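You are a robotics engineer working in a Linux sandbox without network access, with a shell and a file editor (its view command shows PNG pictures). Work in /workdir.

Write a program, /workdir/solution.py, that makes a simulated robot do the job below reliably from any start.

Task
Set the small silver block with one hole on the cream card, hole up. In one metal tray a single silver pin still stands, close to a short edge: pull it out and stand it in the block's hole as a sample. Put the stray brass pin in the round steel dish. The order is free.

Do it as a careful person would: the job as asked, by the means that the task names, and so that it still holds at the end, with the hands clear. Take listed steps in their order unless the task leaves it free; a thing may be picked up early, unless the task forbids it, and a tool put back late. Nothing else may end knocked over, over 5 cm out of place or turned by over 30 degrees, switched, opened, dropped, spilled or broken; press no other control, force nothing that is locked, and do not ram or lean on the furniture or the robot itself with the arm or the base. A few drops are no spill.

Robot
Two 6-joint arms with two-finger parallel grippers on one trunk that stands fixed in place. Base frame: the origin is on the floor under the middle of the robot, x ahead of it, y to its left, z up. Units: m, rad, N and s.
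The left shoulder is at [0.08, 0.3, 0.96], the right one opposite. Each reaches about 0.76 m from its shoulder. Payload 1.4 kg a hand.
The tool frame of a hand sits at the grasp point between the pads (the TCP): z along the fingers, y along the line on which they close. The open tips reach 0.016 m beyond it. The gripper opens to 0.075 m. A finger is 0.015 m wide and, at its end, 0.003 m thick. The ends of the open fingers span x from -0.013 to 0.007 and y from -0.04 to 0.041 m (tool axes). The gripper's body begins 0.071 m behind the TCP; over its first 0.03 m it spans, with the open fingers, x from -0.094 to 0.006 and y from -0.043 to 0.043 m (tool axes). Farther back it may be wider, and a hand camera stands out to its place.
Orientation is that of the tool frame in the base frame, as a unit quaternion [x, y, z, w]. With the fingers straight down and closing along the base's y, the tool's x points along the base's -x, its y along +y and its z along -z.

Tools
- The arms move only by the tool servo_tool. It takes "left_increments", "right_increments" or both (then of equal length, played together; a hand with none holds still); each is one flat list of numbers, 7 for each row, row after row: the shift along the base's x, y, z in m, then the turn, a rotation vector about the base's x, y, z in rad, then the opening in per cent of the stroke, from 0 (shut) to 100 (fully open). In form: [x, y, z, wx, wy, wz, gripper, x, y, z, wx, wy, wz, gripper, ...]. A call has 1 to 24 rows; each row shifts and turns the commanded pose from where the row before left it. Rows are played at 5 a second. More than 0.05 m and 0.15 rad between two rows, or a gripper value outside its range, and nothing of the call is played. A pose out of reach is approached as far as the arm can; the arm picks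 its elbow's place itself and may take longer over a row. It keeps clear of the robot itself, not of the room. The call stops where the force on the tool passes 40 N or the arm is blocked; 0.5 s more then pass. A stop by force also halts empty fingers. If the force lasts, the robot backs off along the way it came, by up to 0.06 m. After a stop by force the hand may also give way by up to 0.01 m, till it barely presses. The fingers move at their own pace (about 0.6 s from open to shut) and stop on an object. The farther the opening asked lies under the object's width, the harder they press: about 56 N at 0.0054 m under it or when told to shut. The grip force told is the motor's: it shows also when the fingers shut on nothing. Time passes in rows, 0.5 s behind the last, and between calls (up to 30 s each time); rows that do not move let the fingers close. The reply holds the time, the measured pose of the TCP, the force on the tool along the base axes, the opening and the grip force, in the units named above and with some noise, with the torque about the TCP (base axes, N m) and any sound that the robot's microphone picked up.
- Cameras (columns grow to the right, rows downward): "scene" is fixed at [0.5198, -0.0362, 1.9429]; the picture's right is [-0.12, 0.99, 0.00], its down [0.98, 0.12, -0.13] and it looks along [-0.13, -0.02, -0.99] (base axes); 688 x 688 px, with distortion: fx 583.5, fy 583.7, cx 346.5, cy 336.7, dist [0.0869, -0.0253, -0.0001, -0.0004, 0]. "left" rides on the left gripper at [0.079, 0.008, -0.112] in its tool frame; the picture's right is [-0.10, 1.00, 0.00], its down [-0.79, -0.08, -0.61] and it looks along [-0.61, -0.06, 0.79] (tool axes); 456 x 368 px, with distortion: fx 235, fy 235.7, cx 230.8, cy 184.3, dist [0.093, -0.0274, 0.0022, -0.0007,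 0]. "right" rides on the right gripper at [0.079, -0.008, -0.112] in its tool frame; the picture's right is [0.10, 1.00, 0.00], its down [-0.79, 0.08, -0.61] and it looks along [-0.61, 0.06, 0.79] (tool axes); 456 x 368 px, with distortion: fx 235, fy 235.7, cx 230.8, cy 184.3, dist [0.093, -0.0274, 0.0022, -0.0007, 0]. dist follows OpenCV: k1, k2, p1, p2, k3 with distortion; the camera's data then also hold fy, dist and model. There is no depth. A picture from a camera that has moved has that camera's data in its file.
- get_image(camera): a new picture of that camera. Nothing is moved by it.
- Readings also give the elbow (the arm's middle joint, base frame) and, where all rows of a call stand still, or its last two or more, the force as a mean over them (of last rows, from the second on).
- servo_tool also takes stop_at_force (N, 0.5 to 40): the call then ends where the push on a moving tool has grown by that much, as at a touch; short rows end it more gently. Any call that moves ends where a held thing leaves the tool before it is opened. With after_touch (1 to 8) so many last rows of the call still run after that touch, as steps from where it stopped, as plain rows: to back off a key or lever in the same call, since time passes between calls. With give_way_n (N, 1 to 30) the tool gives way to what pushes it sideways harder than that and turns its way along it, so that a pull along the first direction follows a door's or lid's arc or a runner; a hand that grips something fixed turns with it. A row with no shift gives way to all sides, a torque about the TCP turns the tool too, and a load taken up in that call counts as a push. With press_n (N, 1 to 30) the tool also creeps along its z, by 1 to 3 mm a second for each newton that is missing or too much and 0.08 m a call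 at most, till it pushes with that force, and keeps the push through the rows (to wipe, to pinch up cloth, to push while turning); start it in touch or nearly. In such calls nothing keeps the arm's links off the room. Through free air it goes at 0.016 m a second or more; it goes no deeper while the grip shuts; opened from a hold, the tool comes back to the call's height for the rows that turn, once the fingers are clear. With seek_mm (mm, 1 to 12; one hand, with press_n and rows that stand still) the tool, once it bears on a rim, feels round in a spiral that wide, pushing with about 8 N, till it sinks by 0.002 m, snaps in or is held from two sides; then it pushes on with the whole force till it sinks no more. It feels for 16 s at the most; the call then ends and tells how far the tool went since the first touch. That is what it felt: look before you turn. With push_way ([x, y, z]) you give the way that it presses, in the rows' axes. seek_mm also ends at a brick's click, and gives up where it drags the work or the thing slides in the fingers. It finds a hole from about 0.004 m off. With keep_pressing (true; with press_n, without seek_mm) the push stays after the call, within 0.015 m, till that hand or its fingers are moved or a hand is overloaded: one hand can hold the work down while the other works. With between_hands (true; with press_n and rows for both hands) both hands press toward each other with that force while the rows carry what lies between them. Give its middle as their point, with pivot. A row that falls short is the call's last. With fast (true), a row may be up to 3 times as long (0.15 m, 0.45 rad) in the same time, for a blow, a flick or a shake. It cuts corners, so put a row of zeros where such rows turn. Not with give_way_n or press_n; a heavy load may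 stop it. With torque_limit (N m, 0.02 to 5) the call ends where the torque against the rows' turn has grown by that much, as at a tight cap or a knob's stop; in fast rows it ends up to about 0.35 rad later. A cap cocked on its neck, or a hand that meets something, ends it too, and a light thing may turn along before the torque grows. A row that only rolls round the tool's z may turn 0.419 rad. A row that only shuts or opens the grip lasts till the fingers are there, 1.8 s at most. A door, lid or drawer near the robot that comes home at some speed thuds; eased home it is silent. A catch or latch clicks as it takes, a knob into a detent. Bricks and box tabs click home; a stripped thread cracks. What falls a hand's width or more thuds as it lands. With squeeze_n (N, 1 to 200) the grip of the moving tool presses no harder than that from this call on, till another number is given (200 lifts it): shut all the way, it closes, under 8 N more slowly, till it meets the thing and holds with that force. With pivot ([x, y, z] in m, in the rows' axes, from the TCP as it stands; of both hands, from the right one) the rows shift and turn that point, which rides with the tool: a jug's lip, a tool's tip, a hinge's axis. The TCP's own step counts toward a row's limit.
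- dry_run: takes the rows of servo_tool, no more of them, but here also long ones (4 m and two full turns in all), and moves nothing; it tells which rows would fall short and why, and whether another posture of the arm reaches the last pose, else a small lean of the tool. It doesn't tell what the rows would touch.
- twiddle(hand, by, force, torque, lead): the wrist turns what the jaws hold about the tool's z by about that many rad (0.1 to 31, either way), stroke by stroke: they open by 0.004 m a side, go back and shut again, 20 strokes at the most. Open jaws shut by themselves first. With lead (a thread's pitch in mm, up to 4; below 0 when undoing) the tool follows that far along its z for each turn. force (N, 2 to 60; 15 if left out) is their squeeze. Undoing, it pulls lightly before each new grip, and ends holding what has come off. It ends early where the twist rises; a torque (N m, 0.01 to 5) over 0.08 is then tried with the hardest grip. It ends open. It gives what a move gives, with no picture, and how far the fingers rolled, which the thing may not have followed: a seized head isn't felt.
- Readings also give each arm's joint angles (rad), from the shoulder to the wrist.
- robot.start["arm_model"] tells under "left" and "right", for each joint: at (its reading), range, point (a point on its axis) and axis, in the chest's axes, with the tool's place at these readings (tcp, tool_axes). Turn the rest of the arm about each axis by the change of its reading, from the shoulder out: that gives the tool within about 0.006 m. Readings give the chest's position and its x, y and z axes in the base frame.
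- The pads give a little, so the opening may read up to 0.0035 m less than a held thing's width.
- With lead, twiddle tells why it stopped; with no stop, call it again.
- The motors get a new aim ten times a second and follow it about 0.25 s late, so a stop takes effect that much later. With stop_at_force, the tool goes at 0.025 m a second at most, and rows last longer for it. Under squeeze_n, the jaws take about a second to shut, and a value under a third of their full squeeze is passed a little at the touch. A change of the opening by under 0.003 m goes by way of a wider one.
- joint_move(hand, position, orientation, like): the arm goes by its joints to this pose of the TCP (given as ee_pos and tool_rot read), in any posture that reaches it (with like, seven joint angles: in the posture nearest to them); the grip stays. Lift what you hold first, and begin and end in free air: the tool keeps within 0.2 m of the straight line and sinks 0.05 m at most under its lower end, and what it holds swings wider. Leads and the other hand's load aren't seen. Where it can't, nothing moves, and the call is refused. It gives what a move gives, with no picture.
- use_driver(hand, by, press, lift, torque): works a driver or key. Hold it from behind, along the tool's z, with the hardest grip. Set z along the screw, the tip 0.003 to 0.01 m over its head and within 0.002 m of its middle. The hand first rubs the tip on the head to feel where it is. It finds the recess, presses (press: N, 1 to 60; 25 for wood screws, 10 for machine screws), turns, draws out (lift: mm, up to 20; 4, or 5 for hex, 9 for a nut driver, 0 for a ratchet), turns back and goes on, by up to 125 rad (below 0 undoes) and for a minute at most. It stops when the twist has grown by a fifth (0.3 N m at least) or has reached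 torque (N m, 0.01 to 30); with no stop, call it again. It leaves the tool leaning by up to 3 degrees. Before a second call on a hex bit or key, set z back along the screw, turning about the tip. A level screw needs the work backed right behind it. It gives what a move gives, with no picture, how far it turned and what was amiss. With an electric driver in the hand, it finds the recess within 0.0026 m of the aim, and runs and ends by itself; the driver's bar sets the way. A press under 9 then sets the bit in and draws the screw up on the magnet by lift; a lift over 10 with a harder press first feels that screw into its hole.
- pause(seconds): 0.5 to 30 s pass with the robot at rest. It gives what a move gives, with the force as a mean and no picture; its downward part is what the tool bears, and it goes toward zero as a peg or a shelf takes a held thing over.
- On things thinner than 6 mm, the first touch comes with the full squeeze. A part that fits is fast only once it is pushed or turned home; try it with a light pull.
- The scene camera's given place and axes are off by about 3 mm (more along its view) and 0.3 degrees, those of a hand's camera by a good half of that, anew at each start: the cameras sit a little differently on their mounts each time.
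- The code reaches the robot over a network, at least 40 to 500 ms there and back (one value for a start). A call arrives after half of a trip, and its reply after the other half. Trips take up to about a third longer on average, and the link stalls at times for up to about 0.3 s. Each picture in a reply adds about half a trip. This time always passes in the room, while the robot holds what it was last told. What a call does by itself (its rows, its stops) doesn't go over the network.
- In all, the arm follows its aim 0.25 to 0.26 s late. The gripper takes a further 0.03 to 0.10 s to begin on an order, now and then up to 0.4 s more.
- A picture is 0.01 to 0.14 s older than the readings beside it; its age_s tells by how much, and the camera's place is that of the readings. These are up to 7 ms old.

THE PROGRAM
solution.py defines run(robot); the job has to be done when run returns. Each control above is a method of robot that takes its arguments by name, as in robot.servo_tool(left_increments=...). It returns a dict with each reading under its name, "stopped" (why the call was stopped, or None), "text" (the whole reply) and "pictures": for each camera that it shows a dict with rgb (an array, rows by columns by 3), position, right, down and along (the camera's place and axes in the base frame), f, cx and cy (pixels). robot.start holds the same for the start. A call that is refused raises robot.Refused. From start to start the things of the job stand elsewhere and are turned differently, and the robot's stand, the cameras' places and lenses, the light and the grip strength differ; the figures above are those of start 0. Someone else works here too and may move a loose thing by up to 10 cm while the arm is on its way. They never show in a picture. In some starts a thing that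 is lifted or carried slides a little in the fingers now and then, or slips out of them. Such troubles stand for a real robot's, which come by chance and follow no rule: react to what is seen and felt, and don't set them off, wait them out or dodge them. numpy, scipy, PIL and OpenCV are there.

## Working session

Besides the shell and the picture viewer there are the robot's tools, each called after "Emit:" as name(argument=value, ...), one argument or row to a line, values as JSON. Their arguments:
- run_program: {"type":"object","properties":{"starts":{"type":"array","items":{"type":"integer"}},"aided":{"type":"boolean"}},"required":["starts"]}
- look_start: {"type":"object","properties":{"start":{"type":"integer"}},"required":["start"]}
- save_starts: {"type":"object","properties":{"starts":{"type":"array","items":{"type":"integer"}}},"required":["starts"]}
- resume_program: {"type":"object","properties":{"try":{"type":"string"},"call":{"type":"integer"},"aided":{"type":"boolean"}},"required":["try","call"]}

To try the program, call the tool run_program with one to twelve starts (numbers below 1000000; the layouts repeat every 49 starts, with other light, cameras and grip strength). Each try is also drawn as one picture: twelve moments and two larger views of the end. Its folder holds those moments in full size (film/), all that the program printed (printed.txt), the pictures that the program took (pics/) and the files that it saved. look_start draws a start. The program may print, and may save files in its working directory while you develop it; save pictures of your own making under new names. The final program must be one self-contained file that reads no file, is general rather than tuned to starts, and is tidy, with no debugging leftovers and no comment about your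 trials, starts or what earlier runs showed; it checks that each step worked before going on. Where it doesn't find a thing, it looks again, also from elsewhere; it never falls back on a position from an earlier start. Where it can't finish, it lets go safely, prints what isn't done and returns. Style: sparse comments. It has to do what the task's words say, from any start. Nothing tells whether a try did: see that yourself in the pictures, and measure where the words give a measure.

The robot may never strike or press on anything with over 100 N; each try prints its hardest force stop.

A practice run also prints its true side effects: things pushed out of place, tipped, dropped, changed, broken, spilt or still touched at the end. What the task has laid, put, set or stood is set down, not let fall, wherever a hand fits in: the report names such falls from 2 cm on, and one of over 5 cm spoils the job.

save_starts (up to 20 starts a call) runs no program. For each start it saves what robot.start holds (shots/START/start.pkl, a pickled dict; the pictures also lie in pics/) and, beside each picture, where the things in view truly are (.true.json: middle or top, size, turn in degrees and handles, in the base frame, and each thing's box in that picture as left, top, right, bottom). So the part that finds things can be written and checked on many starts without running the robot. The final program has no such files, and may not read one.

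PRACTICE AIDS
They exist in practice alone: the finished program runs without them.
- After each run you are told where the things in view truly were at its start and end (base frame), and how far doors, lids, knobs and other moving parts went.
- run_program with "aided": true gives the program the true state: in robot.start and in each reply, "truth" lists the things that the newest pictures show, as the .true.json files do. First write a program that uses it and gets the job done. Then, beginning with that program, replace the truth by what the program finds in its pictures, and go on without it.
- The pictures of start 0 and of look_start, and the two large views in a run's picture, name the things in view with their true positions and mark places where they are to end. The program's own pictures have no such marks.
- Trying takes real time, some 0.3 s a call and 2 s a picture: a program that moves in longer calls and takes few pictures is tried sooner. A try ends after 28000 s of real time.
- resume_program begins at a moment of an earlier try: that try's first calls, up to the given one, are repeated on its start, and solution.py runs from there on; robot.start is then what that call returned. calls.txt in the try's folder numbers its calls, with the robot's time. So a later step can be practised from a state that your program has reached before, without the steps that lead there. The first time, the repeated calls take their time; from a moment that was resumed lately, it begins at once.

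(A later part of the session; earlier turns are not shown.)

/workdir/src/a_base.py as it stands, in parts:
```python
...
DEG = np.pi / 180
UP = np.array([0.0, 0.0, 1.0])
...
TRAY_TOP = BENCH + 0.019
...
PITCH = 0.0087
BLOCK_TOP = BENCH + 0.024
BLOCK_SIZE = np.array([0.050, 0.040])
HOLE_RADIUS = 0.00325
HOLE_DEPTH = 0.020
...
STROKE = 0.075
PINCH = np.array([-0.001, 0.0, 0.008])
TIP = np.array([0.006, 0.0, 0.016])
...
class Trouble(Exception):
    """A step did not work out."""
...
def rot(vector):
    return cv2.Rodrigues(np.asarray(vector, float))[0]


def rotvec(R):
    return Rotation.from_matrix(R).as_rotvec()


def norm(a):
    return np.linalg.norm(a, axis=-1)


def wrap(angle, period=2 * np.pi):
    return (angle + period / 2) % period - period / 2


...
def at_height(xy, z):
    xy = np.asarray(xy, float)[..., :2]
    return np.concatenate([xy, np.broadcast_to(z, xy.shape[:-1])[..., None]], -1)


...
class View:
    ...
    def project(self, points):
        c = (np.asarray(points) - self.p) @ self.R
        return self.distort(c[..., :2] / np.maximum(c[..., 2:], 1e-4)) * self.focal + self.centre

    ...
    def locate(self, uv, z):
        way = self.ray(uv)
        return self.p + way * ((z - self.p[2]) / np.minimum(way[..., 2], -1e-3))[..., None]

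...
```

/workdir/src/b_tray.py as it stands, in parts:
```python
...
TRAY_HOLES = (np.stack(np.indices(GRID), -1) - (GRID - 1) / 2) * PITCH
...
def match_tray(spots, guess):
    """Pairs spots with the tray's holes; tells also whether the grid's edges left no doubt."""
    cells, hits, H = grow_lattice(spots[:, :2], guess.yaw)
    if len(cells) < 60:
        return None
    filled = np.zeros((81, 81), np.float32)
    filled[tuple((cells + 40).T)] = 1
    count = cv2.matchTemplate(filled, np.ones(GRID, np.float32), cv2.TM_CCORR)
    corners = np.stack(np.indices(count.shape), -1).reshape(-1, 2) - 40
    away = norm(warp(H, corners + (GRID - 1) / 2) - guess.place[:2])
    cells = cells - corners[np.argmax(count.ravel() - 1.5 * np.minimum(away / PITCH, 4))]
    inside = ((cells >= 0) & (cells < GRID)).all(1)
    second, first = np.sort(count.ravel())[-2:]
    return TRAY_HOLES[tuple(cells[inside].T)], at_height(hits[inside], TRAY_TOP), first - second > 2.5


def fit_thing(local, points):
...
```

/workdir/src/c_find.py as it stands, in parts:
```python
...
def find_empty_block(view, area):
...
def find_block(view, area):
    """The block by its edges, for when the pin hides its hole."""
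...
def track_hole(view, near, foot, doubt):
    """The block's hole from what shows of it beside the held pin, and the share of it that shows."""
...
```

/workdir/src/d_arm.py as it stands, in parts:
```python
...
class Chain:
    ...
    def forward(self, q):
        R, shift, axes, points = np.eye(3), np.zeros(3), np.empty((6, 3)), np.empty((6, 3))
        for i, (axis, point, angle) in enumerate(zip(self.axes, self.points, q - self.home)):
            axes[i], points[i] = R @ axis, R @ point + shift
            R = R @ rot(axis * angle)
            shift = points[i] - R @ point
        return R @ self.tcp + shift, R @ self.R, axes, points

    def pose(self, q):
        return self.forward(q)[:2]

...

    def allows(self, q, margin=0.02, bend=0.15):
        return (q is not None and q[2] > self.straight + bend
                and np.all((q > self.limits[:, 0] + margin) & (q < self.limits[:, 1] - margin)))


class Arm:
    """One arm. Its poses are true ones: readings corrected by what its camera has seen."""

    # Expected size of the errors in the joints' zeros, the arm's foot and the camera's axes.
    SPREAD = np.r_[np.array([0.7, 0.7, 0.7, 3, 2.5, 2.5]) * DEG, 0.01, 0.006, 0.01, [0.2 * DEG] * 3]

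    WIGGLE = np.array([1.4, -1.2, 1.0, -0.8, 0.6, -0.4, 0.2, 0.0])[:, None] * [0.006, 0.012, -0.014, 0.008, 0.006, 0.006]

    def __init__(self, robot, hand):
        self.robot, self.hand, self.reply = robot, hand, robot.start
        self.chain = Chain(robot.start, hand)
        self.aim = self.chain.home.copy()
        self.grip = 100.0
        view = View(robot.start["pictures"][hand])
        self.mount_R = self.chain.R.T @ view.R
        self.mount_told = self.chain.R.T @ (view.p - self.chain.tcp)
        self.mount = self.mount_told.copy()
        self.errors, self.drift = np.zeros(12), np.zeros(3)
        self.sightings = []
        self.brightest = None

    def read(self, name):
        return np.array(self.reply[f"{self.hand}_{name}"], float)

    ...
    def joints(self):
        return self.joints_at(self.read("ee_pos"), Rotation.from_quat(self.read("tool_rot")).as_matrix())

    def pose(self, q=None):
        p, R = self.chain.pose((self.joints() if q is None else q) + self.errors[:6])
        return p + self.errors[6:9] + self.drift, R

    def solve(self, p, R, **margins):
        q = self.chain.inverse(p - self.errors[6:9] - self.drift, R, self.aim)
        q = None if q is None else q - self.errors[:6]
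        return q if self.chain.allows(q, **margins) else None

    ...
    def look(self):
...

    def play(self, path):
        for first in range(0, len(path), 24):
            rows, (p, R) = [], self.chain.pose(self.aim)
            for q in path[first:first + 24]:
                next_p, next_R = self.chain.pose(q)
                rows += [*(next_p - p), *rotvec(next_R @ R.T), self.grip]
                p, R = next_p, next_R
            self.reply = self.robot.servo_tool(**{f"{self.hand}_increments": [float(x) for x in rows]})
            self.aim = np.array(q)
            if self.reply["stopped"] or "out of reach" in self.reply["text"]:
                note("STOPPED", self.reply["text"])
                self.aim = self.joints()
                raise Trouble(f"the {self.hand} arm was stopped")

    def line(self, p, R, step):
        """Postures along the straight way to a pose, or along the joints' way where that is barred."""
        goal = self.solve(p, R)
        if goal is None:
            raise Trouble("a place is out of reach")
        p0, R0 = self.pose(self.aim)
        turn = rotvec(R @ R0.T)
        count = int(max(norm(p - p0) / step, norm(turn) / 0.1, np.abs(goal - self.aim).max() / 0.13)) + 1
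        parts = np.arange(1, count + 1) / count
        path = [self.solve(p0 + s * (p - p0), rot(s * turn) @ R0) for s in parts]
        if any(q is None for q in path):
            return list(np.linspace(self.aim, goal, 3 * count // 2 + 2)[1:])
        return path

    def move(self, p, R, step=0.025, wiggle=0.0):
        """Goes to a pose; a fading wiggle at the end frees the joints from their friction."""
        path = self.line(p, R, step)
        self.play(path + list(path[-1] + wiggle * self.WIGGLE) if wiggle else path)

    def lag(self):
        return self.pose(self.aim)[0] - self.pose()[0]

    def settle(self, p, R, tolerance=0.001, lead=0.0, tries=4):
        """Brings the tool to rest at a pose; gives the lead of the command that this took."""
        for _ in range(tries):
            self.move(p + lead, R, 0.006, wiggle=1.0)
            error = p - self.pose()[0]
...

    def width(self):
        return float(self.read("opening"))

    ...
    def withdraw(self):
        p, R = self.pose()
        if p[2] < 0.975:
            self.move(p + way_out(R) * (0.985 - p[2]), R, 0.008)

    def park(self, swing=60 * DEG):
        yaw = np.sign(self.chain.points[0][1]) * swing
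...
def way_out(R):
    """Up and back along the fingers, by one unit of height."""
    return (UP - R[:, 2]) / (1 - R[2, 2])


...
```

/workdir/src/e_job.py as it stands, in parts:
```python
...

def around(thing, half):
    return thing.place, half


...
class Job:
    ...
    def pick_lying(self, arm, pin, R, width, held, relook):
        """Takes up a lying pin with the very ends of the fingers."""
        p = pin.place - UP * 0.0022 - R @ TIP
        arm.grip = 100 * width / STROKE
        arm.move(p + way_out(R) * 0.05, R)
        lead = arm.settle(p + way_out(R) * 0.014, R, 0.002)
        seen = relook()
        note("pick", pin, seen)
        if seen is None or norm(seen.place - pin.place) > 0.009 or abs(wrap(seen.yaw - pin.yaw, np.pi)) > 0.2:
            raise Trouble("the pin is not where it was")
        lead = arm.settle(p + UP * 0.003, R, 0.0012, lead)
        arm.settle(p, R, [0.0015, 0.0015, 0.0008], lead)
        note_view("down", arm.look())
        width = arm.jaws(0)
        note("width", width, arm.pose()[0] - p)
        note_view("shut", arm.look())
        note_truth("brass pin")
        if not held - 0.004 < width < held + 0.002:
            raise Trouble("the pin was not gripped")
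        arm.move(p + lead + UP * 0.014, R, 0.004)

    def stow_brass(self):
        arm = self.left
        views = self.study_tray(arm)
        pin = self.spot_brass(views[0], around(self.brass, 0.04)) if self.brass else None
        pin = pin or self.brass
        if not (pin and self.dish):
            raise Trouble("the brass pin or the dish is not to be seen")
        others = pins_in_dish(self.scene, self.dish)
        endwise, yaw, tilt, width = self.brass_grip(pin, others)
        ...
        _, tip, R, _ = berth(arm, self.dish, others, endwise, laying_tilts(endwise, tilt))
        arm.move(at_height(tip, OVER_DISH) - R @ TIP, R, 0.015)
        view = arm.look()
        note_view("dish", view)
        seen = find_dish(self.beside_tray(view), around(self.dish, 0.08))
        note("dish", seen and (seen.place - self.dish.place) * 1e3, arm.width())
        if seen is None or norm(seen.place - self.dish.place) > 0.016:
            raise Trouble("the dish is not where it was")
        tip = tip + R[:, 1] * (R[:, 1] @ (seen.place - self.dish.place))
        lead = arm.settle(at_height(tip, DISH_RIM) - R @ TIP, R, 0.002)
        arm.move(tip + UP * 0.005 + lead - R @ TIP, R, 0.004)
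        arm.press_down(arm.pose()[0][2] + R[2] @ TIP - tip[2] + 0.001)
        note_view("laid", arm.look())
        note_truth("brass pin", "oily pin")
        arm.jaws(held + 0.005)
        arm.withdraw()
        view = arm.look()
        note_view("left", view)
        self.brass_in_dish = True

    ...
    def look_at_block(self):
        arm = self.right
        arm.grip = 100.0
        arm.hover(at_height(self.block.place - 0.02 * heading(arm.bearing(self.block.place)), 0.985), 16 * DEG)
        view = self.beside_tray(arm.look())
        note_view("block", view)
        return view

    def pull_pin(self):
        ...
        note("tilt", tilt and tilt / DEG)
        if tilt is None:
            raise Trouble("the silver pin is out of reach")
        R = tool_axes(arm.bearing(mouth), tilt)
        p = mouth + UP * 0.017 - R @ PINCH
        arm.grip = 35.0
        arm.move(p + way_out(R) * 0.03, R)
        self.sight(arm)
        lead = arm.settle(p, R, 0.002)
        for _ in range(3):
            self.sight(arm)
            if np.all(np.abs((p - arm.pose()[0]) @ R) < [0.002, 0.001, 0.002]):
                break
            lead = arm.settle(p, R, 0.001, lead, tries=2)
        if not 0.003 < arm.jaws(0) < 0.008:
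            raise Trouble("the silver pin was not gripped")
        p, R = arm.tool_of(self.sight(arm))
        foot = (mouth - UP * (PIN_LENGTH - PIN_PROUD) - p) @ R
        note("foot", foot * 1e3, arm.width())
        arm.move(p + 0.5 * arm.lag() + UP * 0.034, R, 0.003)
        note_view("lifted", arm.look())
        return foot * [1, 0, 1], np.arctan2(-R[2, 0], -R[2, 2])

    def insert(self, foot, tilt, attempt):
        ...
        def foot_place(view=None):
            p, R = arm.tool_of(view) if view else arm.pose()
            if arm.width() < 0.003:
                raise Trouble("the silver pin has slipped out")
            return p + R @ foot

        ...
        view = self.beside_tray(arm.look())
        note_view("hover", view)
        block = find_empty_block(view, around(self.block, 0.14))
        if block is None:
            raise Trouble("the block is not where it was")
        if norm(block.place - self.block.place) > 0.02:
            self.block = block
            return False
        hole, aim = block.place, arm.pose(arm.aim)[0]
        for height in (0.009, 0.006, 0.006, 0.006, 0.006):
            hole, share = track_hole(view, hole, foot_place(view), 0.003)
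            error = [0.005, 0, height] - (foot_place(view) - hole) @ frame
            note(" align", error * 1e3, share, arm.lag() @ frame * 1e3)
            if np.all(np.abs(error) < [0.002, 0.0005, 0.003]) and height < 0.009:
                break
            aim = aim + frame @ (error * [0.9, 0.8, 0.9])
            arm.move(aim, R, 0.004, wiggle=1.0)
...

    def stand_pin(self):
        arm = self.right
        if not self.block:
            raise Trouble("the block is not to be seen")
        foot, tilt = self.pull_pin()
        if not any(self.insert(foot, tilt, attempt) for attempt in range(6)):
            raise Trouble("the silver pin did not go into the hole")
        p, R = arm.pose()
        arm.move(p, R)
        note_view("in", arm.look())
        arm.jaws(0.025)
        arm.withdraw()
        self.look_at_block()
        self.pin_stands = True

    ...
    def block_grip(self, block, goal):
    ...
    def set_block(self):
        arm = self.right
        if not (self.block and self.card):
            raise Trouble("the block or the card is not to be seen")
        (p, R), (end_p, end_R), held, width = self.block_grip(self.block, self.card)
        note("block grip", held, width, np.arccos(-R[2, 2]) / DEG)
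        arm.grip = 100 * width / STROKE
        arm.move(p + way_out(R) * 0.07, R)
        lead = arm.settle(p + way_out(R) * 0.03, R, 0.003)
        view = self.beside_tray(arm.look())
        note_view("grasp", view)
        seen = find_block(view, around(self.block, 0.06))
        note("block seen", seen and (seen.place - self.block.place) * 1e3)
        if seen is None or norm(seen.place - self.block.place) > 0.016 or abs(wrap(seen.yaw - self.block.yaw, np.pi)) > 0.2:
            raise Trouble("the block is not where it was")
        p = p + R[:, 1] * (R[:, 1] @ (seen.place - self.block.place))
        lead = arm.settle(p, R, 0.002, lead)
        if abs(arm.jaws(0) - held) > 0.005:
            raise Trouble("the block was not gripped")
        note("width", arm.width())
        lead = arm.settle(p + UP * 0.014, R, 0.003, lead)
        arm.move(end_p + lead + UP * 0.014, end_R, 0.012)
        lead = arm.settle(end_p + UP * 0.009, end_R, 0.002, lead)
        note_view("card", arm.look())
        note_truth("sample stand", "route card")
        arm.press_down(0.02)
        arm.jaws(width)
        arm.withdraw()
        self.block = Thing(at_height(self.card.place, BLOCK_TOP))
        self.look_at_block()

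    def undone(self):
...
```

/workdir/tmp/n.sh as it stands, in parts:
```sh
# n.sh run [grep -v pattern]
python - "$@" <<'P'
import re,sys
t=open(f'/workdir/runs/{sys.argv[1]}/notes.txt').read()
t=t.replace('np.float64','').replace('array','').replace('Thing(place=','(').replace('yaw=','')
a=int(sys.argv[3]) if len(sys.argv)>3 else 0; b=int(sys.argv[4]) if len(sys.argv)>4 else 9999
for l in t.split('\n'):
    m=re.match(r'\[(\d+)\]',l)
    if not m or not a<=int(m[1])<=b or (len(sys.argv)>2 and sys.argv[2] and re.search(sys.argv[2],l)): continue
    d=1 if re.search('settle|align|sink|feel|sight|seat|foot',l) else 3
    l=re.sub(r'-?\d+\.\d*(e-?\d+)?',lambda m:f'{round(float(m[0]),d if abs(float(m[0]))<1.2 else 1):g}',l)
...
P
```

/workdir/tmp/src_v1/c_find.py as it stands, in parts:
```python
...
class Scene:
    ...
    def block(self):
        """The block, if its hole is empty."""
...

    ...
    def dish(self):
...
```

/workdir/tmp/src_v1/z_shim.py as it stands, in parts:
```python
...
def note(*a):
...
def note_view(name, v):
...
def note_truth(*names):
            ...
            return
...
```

```bash
cd /workdir; python - <<'E'
s=open('src/d_arm.py').read()
s=s.replace('''        self.aim = self.chain.home.copy()
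''','''        self.goal = self.aim = self.chain.home
        self.lead, self.load = np.zeros(6), 0.0
''')
s=s.replace("R, self.aim)\n        q = None","R, self.goal)\n        q = None")
s=s.replace("    WIGGLE =","    STIFFNESS = np.array([80.0, 80.0, 80.0, 10.0, 10.0, 10.0])\n    WIGGLE =")
a=s.index("    def play(self"); b=s.index("    def width(self")
s=s[:a]+'''    def play(self, path):
        """Goes through these postures, with the command leading by what friction and load take away."""
        before, aims = self.aim - self.goal, []
        for share, q in zip(np.linspace(0, 1, len(path) + 1)[1:], path):
            p, R, axes, points = self.chain.forward(q)
            lead = self.lead + self.load * np.cross(axes, p + R @ PINCH - points)[:, 2] / self.STIFFNESS
            aims.append(self.chain.confine(q + before + min(2 * share, 1) * (lead - before)))
        for first in range(0, len(aims), 24):
            rows, (p, R) = [], self.chain.pose(self.aim)
            for q in aims[first:first + 24]:
                next_p, next_R = self.chain.pose(q)
                rows += [*(next_p - p), *rotvec(next_R @ R.T), self.grip]
                p, R = next_p, next_R
            self.reply = self.robot.servo_tool(**{f"{self.hand}_increments": [float(x) for x in rows]})
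            self.aim = q
            if self.reply["stopped"] or "out of reach" in self.reply["text"]:
                note("STOPPED", self.reply["text"])
                self.goal = self.aim = self.joints()
                raise Trouble(f"the {self.hand} arm was stopped")
        self.goal = path[-1]

    def line(self, p, R, step):
        """Postures along the straight way to a pose, or along the joints' way where that is barred."""
        goal = self.solve(p, R)
        if goal is None:
            raise Trouble("a place is out of reach")
        p0, R0 = self.pose(self.goal)
        turn = rotvec(R @ R0.T)
        count = int(max(norm(p - p0) / step, norm(turn) / 0.1, np.abs(goal - self.goal).max() / 0.13)) + 1
        parts = np.arange(1, count + 1) / count
        path = [self.solve(p0 + s * (p - p0), rot(s * turn) @ R0) for s in parts]
        if any(q is None for q in path):
            return list(np.linspace(self.goal, goal, 3 * count // 2 + 2)[1:])
        return path

    def move(self, p, R, step=0.025, wiggle=0.0):
        """Goes to a pose; a fading wiggle at the end frees the joints from their friction."""
        path = self.line(p, R, step)
        self.play(path + list(path[-1] + wiggle * self.WIGGLE) if wiggle else path)

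    def lag(self):
        return self.pose(self.aim)[0] - self.pose()[0]

    def settle(self, p, R, tolerance=0.001, tries=4):
        for _ in range(tries):
            self.move(p, R, 0.006, wiggle=1.0)
            note("   settle", (p - self.pose()[0]) * 1e3)
            if np.all(np.abs(p - self.pose()[0]) < [tolerance, tolerance, 0.003]):
                break
            self.lead = np.clip(self.lead + 0.6 * (self.goal - self.joints()), -0.03, 0.03)

    def descend(self, p, R, stride=0.0025):
        """Creeps down to a pose; tells whether the tool came to bear on something before that."""
        goal, now = self.pose(self.goal)[0], self.pose()[0]
        while now[2] > p[2] + 0.0005:
            goal = goal + np.clip((p - now) * [0.5, 0.5, 1], [-0.0005, -0.0005, -stride], [0.0005, 0.0005, -0.001])
            self.move(goal, R, 0.0015)
            before, now = now, self.pose()[0]
            note("   sink", (now - p) * 1e3, self.lag() * 1e3)
            if self.lag()[2] < -0.0045 and now[2] > before[2] - 0.0006:
                self.lead = np.zeros(6)
                self.move(at_height(p, now[2] - 0.001), R)
                return True
        return False

    def bear(self, load):
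        self.load = load
        self.play([self.goal] * 12)

    def jaws(self, width):
        self.grip = float(np.clip(100 * width / STROKE, 0, 100))
        self.play([self.goal] * 2)
        return self.width()

'''+s[b:]
s=s.replace('''    def allows(self''','''    def confine(self, q):
        low = np.maximum(self.limits[:, 0], [-9, -9, self.straight + 0.1, -9, -9, -9])
        return np.clip(q, low + 0.01, self.limits[:, 1] - 0.01)

    def allows(self''')
s=s.replace('''        if p[2] < 0.975:
            self.move(p + way_out(R) * (0.985 - p[2]), R, 0.008)
''','''        if p[2] < 0.975:
            self.move(p + way_out(R) * (0.985 - p[2]), R, 0.008)
        self.lead = np.zeros(6)
''')
open('src/d_arm.py','w').write(s)

s=open('src/b_tray.py').read()
s=s.replace("count.ravel() - 1.5 * np.minimum(away / PITCH, 4)","count.ravel() - 2 * np.minimum(away / PITCH, 4)")
s=s.replace('''    cells = cells - corners[np.argmax(count.ravel() - 2 * np.minimum(away / PITCH, 4))]
''','''    second, first = np.sort(count.ravel())[-2:]
    sure = first - second > 2.5
    cells = cells - corners[np.argmax(count) if sure else np.argmin(away)]
''').replace('''    second, first = np.sort(count.ravel())[-2:]
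    return TRAY_HOLES[tuple(cells[inside].T)], at_height(hits[inside], TRAY_TOP), first - second > 2.5''','''    if inside.sum() < 0.8 * first:
        return None
    return TRAY_HOLES[tuple(cells[inside].T)], at_height(hits[inside], TRAY_TOP), sure''')
open('src/b_tray.py','w').write(s)

s=open('src/e_job.py').read()
a=s.index("        lead = arm.settle(p + way_out(R) * 0.014"); b=s.index("    def stow_brass")
s=s[:a]+'''        arm.settle(p + way_out(R) * 0.016, R, 0.003)
        seen = relook()
        note("pick", pin, seen)
        if seen is None or norm(seen.place - pin.place) > 0.009 or abs(wrap(seen.yaw - pin.yaw, np.pi)) > 0.2:
            raise Trouble("the pin is not where it was")
        p = p + sideways(seen.place - pin.place, R)
        arm.settle(p + UP * 0.008, R)
        arm.descend(p - UP * (0.0 if pin.place[2] > TRAY_TOP else 0.007), R)
        width = arm.jaws(0)
        note("width", width, arm.pose()[0] - p)
        if not held - 0.004 < width < held + 0.002:
            raise Trouble("the pin was not gripped")
        arm.move(p + UP * 0.014, R, 0.004)
        note_view("held", arm.look())
        note_truth("brass pin")

'''+s[b:]
a=s.index("        tip = tip + R[:, 1]"); b=s.index('        note_view("laid"')
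s=s[:a]+'''        p = tip + sideways(seen.place - self.dish.place, R) - R @ TIP
        arm.settle(p + UP * 0.022, R, 0.0015)
        arm.descend(p, R, 0.004)
'''+s[b:]
s=s.replace("def around(",'''def sideways(shift, R):
    return R[:, 1] * (R[:, 1] @ shift)


def around(''')
s=s.replace("lead = arm.settle(p, R, 0.002)\n","arm.settle(p, R, 0.002)\n").replace("lead = arm.settle(p, R, 0.001, lead, tries=2)","arm.settle(p, R, 0.0008, tries=2)")
s=s.replace("arm.move(p + 0.5 * arm.lag() + UP * 0.034, R, 0.003)","arm.move(p + UP * 0.034, R, 0.003)\n        arm.lead = np.zeros(6)")
a=s.index("        hole, aim = block.place"); b=s.index("    def stand_pin")
s=s[:a]+'''        hole, goal = block.place, arm.pose(arm.goal)[0]
        for height in (0.009, 0.006, 0.006, 0.006, 0.006):
            hole, share = track_hole(view, hole, foot_place(view), 0.003)
            error = [0.005, 0, height] - (foot_place(view) - hole) @ frame
            note(" align", error * 1e3, share, arm.lag() @ frame * 1e3)
            if np.all(np.abs(error) < [0.002, 0.0005, 0.003]) and height < 0.009:
                break
            goal = goal + frame @ (error * [0.9, 0.8, 0.7])
            arm.move(goal, R, 0.004, wiggle=1.0)
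            view = arm.look()

        if not arm.descend(at_height(arm.pose()[0], BLOCK_TOP - 0.019 - R[2] @ foot), R):
            return True
        top = foot_place()[2]
        hole, goal = view.locate(view.project(hole), top), arm.pose(arm.goal)[0]
        for _ in range(14):
            view = arm.look()
            hole, share = track_hole(view, hole, foot_place(view), 0.001)
            error = (hole - foot_place(view)) @ frame
            note(" feel", -error * 1e3, share, arm.lag() @ frame * 1e3, top)
            if error[0] > 0.0003 or error[2] > 0.0015:
                break
            step = [-0.0015 if error[0] < -0.002 else -0.001, np.clip(error[1], -0.001, 0.001), 0]
            goal = goal + frame @ step - UP * np.clip(arm.lag()[2] + 0.002, 0, 0.001)
            arm.move(goal, R, wiggle=0.6)
        for push in (1.0, 1.5, 2.0, 2.0):
            if foot_place()[2] < top - 0.002:
                break
            arm.load = -push
            arm.move(arm.pose()[0], R, wiggle=0.4 + 0.4 * push)
            note(" seat", (foot_place() - hole) @ frame * 1e3, arm.lag() @ frame * 1e3)
        for _ in range(6):
            if not top - 0.017 < foot_place()[2] < top - 0.002:
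                break
            arm.load = -0.5
            arm.move(arm.pose()[0] - UP * 0.006, R, 0.002, wiggle=0.7)
            note(" seat", (foot_place() - hole) @ frame * 1e3, arm.lag() @ frame * 1e3)
        arm.load = 0.0
        if foot_place()[2] < min(top, BLOCK_TOP) - 0.011:
            return True
        arm.move(at_height(arm.pose()[0], BLOCK_TOP + 0.015 - R[2] @ foot), R, 0.004)
        return False

'''+s[b:]
a=s.index("        (p, R), (end_p, end_R), held"); b=s.index("        arm.jaws(width)\n        arm.withdraw()\n        self.block = Thing")
s=s[:a]+'''        (p, R), (end_p, end_R), held, width = self.block_grip(self.block, self.card)
        note("block grip", held, width, np.arccos(-R[2, 2]) / DEG)
        view, area = self.look_at_block(), around(self.block, 0.06)
        seen = find_empty_block(view, area) or find_block(view, area)
        note("block seen", seen and (seen.place - self.block.place) * 1e3)
        if seen is None or norm(seen.place - self.block.place) > 0.014 or abs(wrap(seen.yaw - self.block.yaw, np.pi)) > 0.2:
            raise Trouble("the block is not where it was")
        p = p + sideways(seen.place - self.block.place, arm.pose()[1])
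        arm.grip = 100 * width / STROKE
        arm.move(p + way_out(R) * 0.055, R)
        arm.settle(p + way_out(R) * 0.03, R, 0.002)
        arm.settle(p, R, 0.002)
        if abs(arm.jaws(0) - held) > 0.005:
            raise Trouble("the block was not gripped")
        note("width", arm.width())
        arm.bear(BLOCK_WEIGHT)
        arm.move(p + UP * 0.02, R, 0.004)
        note("lifted", (arm.pose()[0] - p) * 1e3)
        arm.move(end_p + UP * 0.02, end_R, 0.012)
        note("carried", (arm.pose()[0] - end_p) * 1e3)
        note_view("card", arm.look())
        note_truth("sample stand", "route card")
        arm.move(end_p + UP * 0.003, end_R, 0.003)
        arm.bear(0.0)
        note("set", (arm.pose()[0] - end_p) * 1e3, arm.lag() * 1e3)
        arm.descend(end_p - UP * 0.01, end_R)
'''+s[b:]
open('src/e_job.py','w').write(s)
E
sed -i 's/^HOLE_RADIUS/BLOCK_WEIGHT = 3.7\nHOLE_RADIUS/' src/a_base.py; sh b.sh -
```

```text
(no output)
```

Emit:
run_program(
  starts=[5,24,39],
  aided=true,
)

```text
start 5: the program ran to its end; ended at 400 s after 245 calls; force stops 0; side effects: none; picture: runs/014_start5/film.png
truly, at the start (base frame, m): sample stand middle [0.512, -0.411, 0.912], turned 118.0 degrees; route card middle [0.707, -0.266, 0.9], turned -54.0 degrees; sample stand hole top [0.512, -0.411, 0.904], turned 118.0 degrees; brass pin middle [0.58, 0.023, 0.922], turned 0.0 degrees; steel dish middle [0.616, 0.254, 0.918], turned 154.0 degrees; oily pin middle [0.61, 0.241, 0.907], turned -113.0 degrees; oily pin middle [0.623, 0.268, 0.907], turned -119.0 degrees; outfeed pin tray middle [0.6, -0.007, 0.909], turned -90.0 degrees
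truly, at the end (base frame, m): sample stand middle [0.512, -0.411, 0.912], turned 118.0 degrees; route card middle [0.707, -0.266, 0.9], turned -54.0 degrees; marked pin middle [0.511, -0.393, 0.944], turned -168.0 degrees; sample stand hole top [0.512, -0.411, 0.904], turned 118.0 degrees; brass pin middle [0.614, 0.255, 0.907], turned 61.0 degrees; steel dish middle [0.616, 0.254, 0.918], turned 154.0 degrees
truly, parts that move: start button slides from 0 (shut) to 4 (open) mm: -0 at the start, -0 to -0 on the way, -0 at the end; focus button slides from 0 (shut) to 4 (open) mm: -0 at the start, -0 to -0 on the way, -0 at the end; laser switch turns from 0 (shut) to 90 (open) degrees: 90 at the start, 90 to 90 on the way, 90 at the end; park button slides from 0 (shut) to 4 (open) mm: -0 at the start, -0 to -0 on the way, -0 at the end
the silver pin did not go into the hole
the block or the card is not to be seen
Not done: the silver pin does not stand in the block
Not done: the block is not on the card

start 24: the program ran to its end; ended at 214 s after 105 calls; force stops 0; side effects: none; picture: runs/014_start24/film.png
truly, at the start (base frame, m): sample stand middle [0.518, -0.223, 0.912], turned -119.0 degrees; route card middle [0.667, -0.313, 0.9], turned -150.0 degrees; marked pin middle [0.615, -0.132, 0.923], turned -131.0 degrees; sample stand hole top [0.518, -0.223, 0.904], turned -119.0 degrees; brass pin middle [0.63, -0.028, 0.922], turned 0.0 degrees; steel dish middle [0.589, 0.185, 0.918], turned -70.0 degrees; oily pin middle [0.575, 0.18, 0.907], turned 17.0 degrees; oily pin middle [0.602, 0.19, 0.907], turned 23.0 degrees; outfeed pin tray middle [0.65, -0.058, 0.909], turned -90.0 degrees; vee block middle [0.79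, 0.472, 0.914], turned -90.0 degrees
truly, at the end (base frame, m): sample stand middle [0.667, -0.313, 0.912], turned 179.0 degrees; route card middle [0.667, -0.313, 0.9], turned -150.0 degrees; marked pin middle [0.666, -0.313, 0.924], turned 161.0 degrees; sample stand hole top [0.667, -0.313, 0.904], turned 179.0 degrees; brass pin middle [0.63, -0.028, 0.922], turned 0.0 degrees; steel dish middle [0.589, 0.185, 0.918], turned -70.0 degrees
the tray is not where it was
Not done: the brass pin is not in the dish

start 39: the program ran to its end; ended at 177 s after 117 calls; force stops 0; side effects: none; picture: runs/014_start39/film.png
truly, at the start (base frame, m): sample stand middle [0.659, -0.314, 0.912], turned -23.0 degrees; route card middle [0.683, -0.192, 0.9], turned 84.0 degrees; marked pin middle [0.565, -0.086, 0.923], turned -131.0 degrees; sample stand hole top [0.659, -0.314, 0.904], turned -23.0 degrees; brass pin middle [0.58, 0.018, 0.922], turned 0.0 degrees; steel dish middle [0.547, 0.164, 0.918], turned 35.0 degrees; oily pin middle [0.539, 0.175, 0.907], turned 128.0 degrees; oily pin middle [0.556, 0.152, 0.907], turned 122.0 degrees; outfeed pin tray middle [0.6, -0.012, 0.909], turned -90.0 degrees
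truly, at the end (base frame, m): sample stand middle [0.685, -0.198, 0.912], turned 8.0 degrees; route card middle [0.683, -0.192, 0.9], turned 84.0 degrees; marked pin middle [0.685, -0.198, 0.924], turned -123.0 degrees; sample stand hole top [0.685, -0.198, 0.904], turned 8.0 degrees; brass pin middle [0.547, 0.16, 0.907], turned 125.0 degrees; steel dish middle [0.547, 0.164, 0.918], turned 35.0 degrees
the dish is not where it was
```

```bash
cd /workdir && ls && ls runs | tail -20 && wc -l src/*.py && cat b.sh && cat tmp/n.sh
```

```text
__pycache__
b.sh
parts
pics
runs
shots
solution.py
src
start0
tmp
008_start0
008_start1
008_start7
009_start2
009_start4
009_start5
009_start6
010_start2
011_start2
012_start13
012_start22
012_start30
012_start36
012_start39
012_start5
013_start2
013_start5
014_start24
014_start39
014_start5
  202 src/a_base.py
  114 src/b_tray.py
  248 src/c_find.py
  281 src/d_arm.py
  438 src/e_job.py
   37 src/z_shim.py
 1320 total
# usage: b.sh extra-file|- [replay-run N]
cd /workdir; X=$1; [ "$X" = "-" ] && X=""
cat src/[a-y]*.py $X src/z_shim.py > solution.py
[ -n "$2" ] && sed -i "s/^_REPLAY = None/_REPLAY = ('$2', $3)/" solution.py
python -m py_compile solution.py
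# n.sh run [grep -v pattern]
python - "$@" <<'P'
import re,sys
t=open(f'/workdir/runs/{sys.argv[1]}/notes.txt').read()
t=t.replace('np.float64','').replace('array','').replace('Thing(place=','(').replace('yaw=','')
a=int(sys.argv[3]) if len(sys.argv)>3 else 0; b=int(sys.argv[4]) if len(sys.argv)>4 else 9999
for l in t.split('\n'):
    m=re.match(r'\[(\d+)\]',l)
    if not m or not a<=int(m[1])<=b or (len(sys.argv)>2 and sys.argv[2] and re.search(sys.argv[2],l)): continue
    d=1 if re.search('settle|align|sink|feel|sight|seat|foot',l) else 3
    l=re.sub(r'-?\d+\.\d*(e-?\d+)?',lambda m:f'{round(float(m[0]),d if abs(float(m[0]))<1.2 else 1):g}',l)
    print(re.sub(r'\s+',' ',l).replace('[ ','[').replace(' ]',']')[:210])
P
```

```bash
cd /workdir && cat src/a_base.py src/b_tray.py
```

```text
"""Stands the silver pin in the block, sets the block on the card, and puts the brass pin in the dish."""
import copy
from dataclasses import dataclass

import cv2
import numpy as np
from scipy import ndimage
from scipy.optimize import least_squares, minimize
from scipy.spatial import cKDTree
from scipy.spatial.transform import Rotation

DEG = np.pi / 180
UP = np.array([0.0, 0.0, 1.0])

BENCH = 0.900
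TRAY_TOP = BENCH + 0.019
TRAY_SIZE = np.array([0.142, 0.192])
GRID = np.array([15, 20])
PITCH = 0.0087
BLOCK_TOP = BENCH + 0.024
BLOCK_SIZE = np.array([0.050, 0.040])
BLOCK_WEIGHT = 3.7
HOLE_RADIUS = 0.00325
HOLE_DEPTH = 0.020
CARD_SIZE = np.array([0.105, 0.074])
DISH_RADIUS = 0.044
DISH_FLOOR_RADIUS = 0.036
DISH_RIM = BENCH + 0.035
DISH_FLOOR = BENCH + 0.004
OVER_DISH = DISH_RIM + 0.012
PIN_RADIUS = 0.003
PIN_LENGTH = 0.040
PIN_PROUD = 0.024
PIN_AXIS = np.linspace([-PIN_LENGTH / 2, 0], [PIN_LENGTH / 2, 0], 11)

STROKE = 0.075
PINCH = np.array([-0.001, 0.0, 0.008])
TIP = np.array([0.006, 0.0, 0.016])
FINGER = np.array([[[0.007, 0.004, 0.017], [0.001, 0.004, 0.017], [0.001, -0.001, 0.017], [0.007, -0.001, 0.017]],
                   [[0.007, 0.009, -0.01], [-0.013, 0.009, -0.01], [-0.013, -0.001, -0.01], [0.007, -0.001, -0.01]],
                   [[0.007, 0.028, -0.05], [-0.03, 0.028, -0.05], [-0.03, -0.001, -0.05], [0.007, -0.001, -0.05]],
                   [[0.007, 0.028, -0.08], [-0.03, 0.028, -0.08], [-0.03, -0.04, -0.08], [0.007, -0.04, -0.08]]])
FINGERTIPS = np.array([[0.0055, -0.0396, 0.016], [0.0055, 0.0396, 0.016]])


class Trouble(Exception):
    """A step did not work out."""


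# ---------------------------------------------------------------- geometry

def rot(vector):
    return cv2.Rodrigues(np.asarray(vector, float))[0]


def rotvec(R):
    return Rotation.from_matrix(R).as_rotvec()


def norm(a):
    return np.linalg.norm(a, axis=-1)


def wrap(angle, period=2 * np.pi):
    return (angle + period / 2) % period - period / 2


def heading(yaw):
    return np.array([np.cos(yaw), np.sin(yaw), 0.0])


def at_height(xy, z):
    xy = np.asarray(xy, float)[..., :2]
    return np.concatenate([xy, np.broadcast_to(z, xy.shape[:-1])[..., None]], -1)


def tool_axes(yaw, tilt):
    """Jaws closing level and across `yaw`, fingers swung out from straight down by `tilt`."""
    return rot(UP * yaw) @ rot([0, -tilt, 0]) @ np.diag([-1.0, 1.0, -1.0])


@dataclass
class Thing:
    place: np.ndarray
    yaw: float = 0.0

    def world(self, local):
        return self.place + at_height(local, 0.0) @ rot(UP * self.yaw).T

    def box(self, size):
        top = self.world(np.array([[-1, -1], [1, -1], [1, 1], [-1, 1]]) * size / 2)
        return np.concatenate([top, at_height(top, BENCH)])

    def local(self, points):
        return (at_height(points, 0.0) - self.place) @ rot(UP * self.yaw)[:, :2]


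# ---------------------------------------------------------------- pictures

def blur(image, sigma):
    return cv2.GaussianBlur(image, (0, 0), sigma)


def sample(image, uv):
    return ndimage.map_coordinates(image, [uv[..., 1], uv[..., 0]], order=1, mode="nearest")


def peaks(score, floor, size):
    """Local maxima as sub-pixel (row, column), strongest first, and their values."""
    top = (score == cv2.dilate(score, np.ones((size, size)))) & (score > floor)
    top[[0, -1]] = top[:, [0, -1]] = False
    i, j = np.nonzero(top)
    mid = score[i, j]
    shift = [0.5 * (a - b) / (a + b - 2 * mid - 1e-9)
             for a, b in ((score[i - 1, j], score[i + 1, j]), (score[i, j - 1], score[i, j + 1]))]
    order = np.argsort(-mid)
    return np.c_[i + shift[0], j + shift[1]][order], mid[order]


class View:
    """One picture with the pose of its camera."""

    def __init__(self, picture):
        self.rgb = np.asarray(picture["rgb"], np.float32)
        self.shade = np.log(self.rgb.mean(2) + 12)
        self.p = np.array(picture["position"], float)
        axes = np.array([picture["right"], picture["down"], picture["along"]])
        self.R = Rotation.from_matrix(axes.T).as_matrix()
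        self.focal = np.array([picture["f"], picture.get("fy", picture["f"])])
        self.centre = np.array([picture["cx"], picture["cy"]])
        self.dist = np.array(picture.get("dist", np.zeros(5)), float)
        self.free = np.pad(np.ones(np.array(self.shade.shape) - 4, np.float32), 2)

    def distort(self, xy):
        k1, k2, p1, p2, k3 = self.dist
        x, y = np.moveaxis(np.clip(xy, -1.3, 1.3), -1, 0)
        r = np.minimum(x * x + y * y, 2.0)
        skew = np.stack([2 * p1 * x * y + p2 * (r + 2 * x * x), p1 * (r + 2 * y * y) + 2 * p2 * x * y], -1)
        return xy * (1 + r * (k1 + r * (k2 + r * k3)))[..., None] + skew

    def project(self, points):
        c = (np.asarray(points) - self.p) @ self.R
        return self.distort(c[..., :2] / np.maximum(c[..., 2:], 1e-4)) * self.focal + self.centre

    def ray(self, uv):
        xy = seen = (np.asarray(uv) - self.centre) / self.focal
        for _ in range(8):
            xy = xy + seen - self.distort(xy)
        way = at_height(xy, 1.0) @ self.R.T
        return way / norm(way)[..., None]

    def locate(self, uv, z):
        way = self.ray(uv)
        return self.p + way * ((z - self.p[2]) / np.minimum(way[..., 2], -1e-3))[..., None]

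    def without(self, points):
        """The view with what these points span left out."""
        view = copy.copy(self)
        view.free = self.free.copy()
        points = np.reshape(points, (-1, 3))
        points = points[(points - self.p) @ self.R[:, 2] > 0.01]
        if len(points):
            cv2.fillConvexPoly(view.free, cv2.convexHull(np.round(self.project(points)).astype(np.int32)), 0)
        return view

    def shows(self, points):
        return sample(self.free, self.project(np.atleast_2d(points))) > 0.99


def yellowness(view):
    red, green, blue = np.moveaxis(view.rgb + 12, -1, 0)
    return np.log((red + green) / (2 * blue))


class Plan:
    """A view redrawn from straight above on a level plane; rows run along x, columns along y."""

    def __init__(self, view, area, z, step):
        centre, half = area
        count = (np.broadcast_to(half, 2) / step).astype(int)
        self.view, self.step, self.z = view, step, z
        self.origin = np.asarray(centre[:2]) - count * step
        self.points = self.world(np.stack(np.indices(2 * count + 1), -1))
        self.uv = view.project(self.points).astype(np.float32)
        self.shade = self.redraw(view.shade)
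        self.free = self.redraw(view.free) > 0.99

    def redraw(self, image):
        return cv2.remap(image, self.uv, None, cv2.INTER_CUBIC, borderMode=cv2.BORDER_REPLICATE)

    def world(self, cells):
        return at_height(self.origin + np.asarray(cells) * self.step, self.z)

    def dark_spots(self, floor):
        """Places of dark spots of a pin hole's size, and their contrast."""
        score = blur(self.shade, 0.0035 / self.step) - blur(self.shade, 0.0018 / self.step)
        size = int(0.002 / self.step) * 2 + 1
        score[cv2.erode(self.free.astype(np.uint8), np.ones((2 * size - 1,) * 2)) == 0] = 0
        cells, contrast = peaks(score, floor, size)
        return self.world(cells), contrast


# ---------------------------------------------------------------- the tray

TRAY_HOLES = (np.stack(np.indices(GRID), -1) - (GRID - 1) / 2) * PITCH


def warp(H, cells):
    q = at_height(cells, 1.0) @ H.T
    return q[..., :2] / q[..., 2:]


def grow_lattice(spots, yaw):
    """The largest hole lattice among the spots: its cells, their spots and the map between both."""
    best = np.zeros((0, 2), int), np.zeros((0, 2)), np.eye(3)
    if len(spots) < 30:
        return best
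    tree = cKDTree(spots)
    axes = rot(UP * yaw)[:2, :2].T * PITCH
    steps = [(spots[tree.query(spots + a)[1]] - spots[tree.query(spots - a)[1]]) / 2 for a in axes]
    misfit = sum(tree.query(spots + i * steps[0] + j * steps[1])[0] for i in (-1, 0, 1) for j in (-1, 0, 1))
    misfit += sum(norm(step - a) > 0.35 * PITCH for step, a in zip(steps, axes))
    for seed in np.argsort(misfit)[:5]:
        H = np.array([[*steps[0][seed], 0], [*steps[1][seed], 0], [*spots[seed], 1]]).T
        for reach in (1, 2, 3, 4, 6, 8, 11, 15, 20, 20):
            cells = np.mgrid[-reach:reach + 1, -reach:reach + 1].reshape(2, -1).T
            gap, index = tree.query(np.nan_to_num(warp(H, cells)))
            cells, hits = cells[gap < 0.17 * PITCH], spots[index[gap < 0.17 * PITCH]]
            if len(cells) < 7 or misfit[seed] > 1:
                break
            if reach < 3:
                H[:2] = np.linalg.lstsq(at_height(cells, 1.0), hits, rcond=None)[0].T
            else:
                H = cv2.findHomography(cells.astype(float), hits)[0]
            if H is None:
                break
            if len(cells) >= len(best[0]):
                best = cells, hits, H.copy()
    return best


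def match_tray(spots, guess):
    """Pairs spots with the tray's holes; tells also whether the grid's edges left no doubt."""
    cells, hits, H = grow_lattice(spots[:, :2], guess.yaw)
    if len(cells) < 60:
        return None
    filled = np.zeros((81, 81), np.float32)
    filled[tuple((cells + 40).T)] = 1
    count = cv2.matchTemplate(filled, np.ones(GRID, np.float32), cv2.TM_CCORR)
    corners = np.stack(np.indices(count.shape), -1).reshape(-1, 2) - 40
    away = norm(warp(H, corners + (GRID - 1) / 2) - guess.place[:2])
    second, first = np.sort(count.ravel())[-2:]
    sure = first - second > 2.5
    cells = cells - corners[np.argmax(count) if sure else np.argmin(away)]
    inside = ((cells >= 0) & (cells < GRID)).all(1)
    if inside.sum() < 0.8 * first:
        return None
    return TRAY_HOLES[tuple(cells[inside].T)], at_height(hits[inside], TRAY_TOP), sure


def fit_thing(local, points):
    a, b = local - local.mean(0), points[:, :2] - points[:, :2].mean(0)
    yaw = np.arctan2(np.sum(a[:, 0] * b[:, 1] - a[:, 1] * b[:, 0]), np.sum(a * b))
    return Thing(points.mean(0) - rot(UP * yaw) @ at_height(local.mean(0), 0.0), yaw)


def fit_camera(view, points, uv):
    """The view with its camera put where it sees the points at these pixels."""
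    fitted = copy.copy(view)

    def misfit(x):
        fitted.p, fitted.R = view.p + 0.01 * x[:3], rot(0.05 * x[3:]) @ view.R
        return (fitted.project(points) - uv).ravel()

    misfit(least_squares(misfit, np.zeros(6), loss="soft_l1", f_scale=0.3).x)
    return fitted


def find_tray(view, area):
    spots = Plan(view, area, TRAY_TOP, 0.001).dark_spots(0.03)[0]
    spots = spots[cKDTree(spots).query_ball_point(spots, 2.5 * PITCH, return_length=True) >= 7]
    pairs = cKDTree(spots).query_pairs(1.15 * PITCH, output_type="ndarray")
    links = spots[pairs[:, 0]] - spots[pairs[:, 1]]
    yaw = np.angle(np.sum(np.exp(4j * np.arctan2(links[:, 1], links[:, 0])))) / 4
    matches = [match_tray(spots, Thing(np.zeros(3), yaw + turn)) for turn in (0, np.pi / 2)]
    matches = [m for m in matches if m and m[2] and len(m[0]) > 170]
    return fit_thing(*max(matches, key=lambda m: len(m[0]))[:2]) if matches else None


def oddness(view, tray):
    """For each hole, how much the space above it differs from that above its neighbours."""
    holes = tray.world(TRAY_HOLES)
    side = np.cross(holes - view.p, UP)
    side /= norm(side)[..., None]
    height, across = np.mgrid[0.001:PIN_PROUD:14j, -0.0025:0.0025:5j].reshape(2, -1, 1)
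    body = holes[:, :, None] + height * UP + across * side[:, :, None]
    behind = view.locate(view.project(body), TRAY_TOP)
    free = view.free * (cv2.dilate(yellowness(view), np.ones((5, 5))) < 0.7)
    image = np.where(free > 0, view.shade, np.nan)
    seen, odd = sample(image, view.project(body)), []
    for step in ((1, 0), (-1, 0), (0, 1), (0, -1), (1, 1), (1, -1), (-1, 1), (-1, -1)):
        change = sample(image, view.project(behind + tray.world(PITCH * np.array(step)) - tray.place)) - seen
        count = np.isfinite(change).sum(-1)
        odd.append(np.where(count > 45, np.nansum(np.minimum(np.abs(change), 0.5), -1) / (count + 1e-9), np.nan))
    return np.fmin.reduce(odd)


def find_standing_pin(sights):
    """The hole in which a pin stands, in the tray's own axes, from views with the tray's place in each."""
    odd = np.array([oddness(view, tray) for view, tray in sights])
    odd = np.nan_to_num(odd - np.nanmedian(odd, (1, 2), keepdims=True), nan=0.02)
    score = np.sqrt(np.maximum(odd, 0)).mean(0) ** 2
    note("  pin?", np.unravel_index(np.argmax(score), GRID), np.sort(score.ravel())[-4:], odd.reshape(len(odd), -1)[:, np.argmax(score)])
    return TRAY_HOLES.reshape(-1, 2)[np.argmax(score)] if score.max() > 0.06 else None
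```

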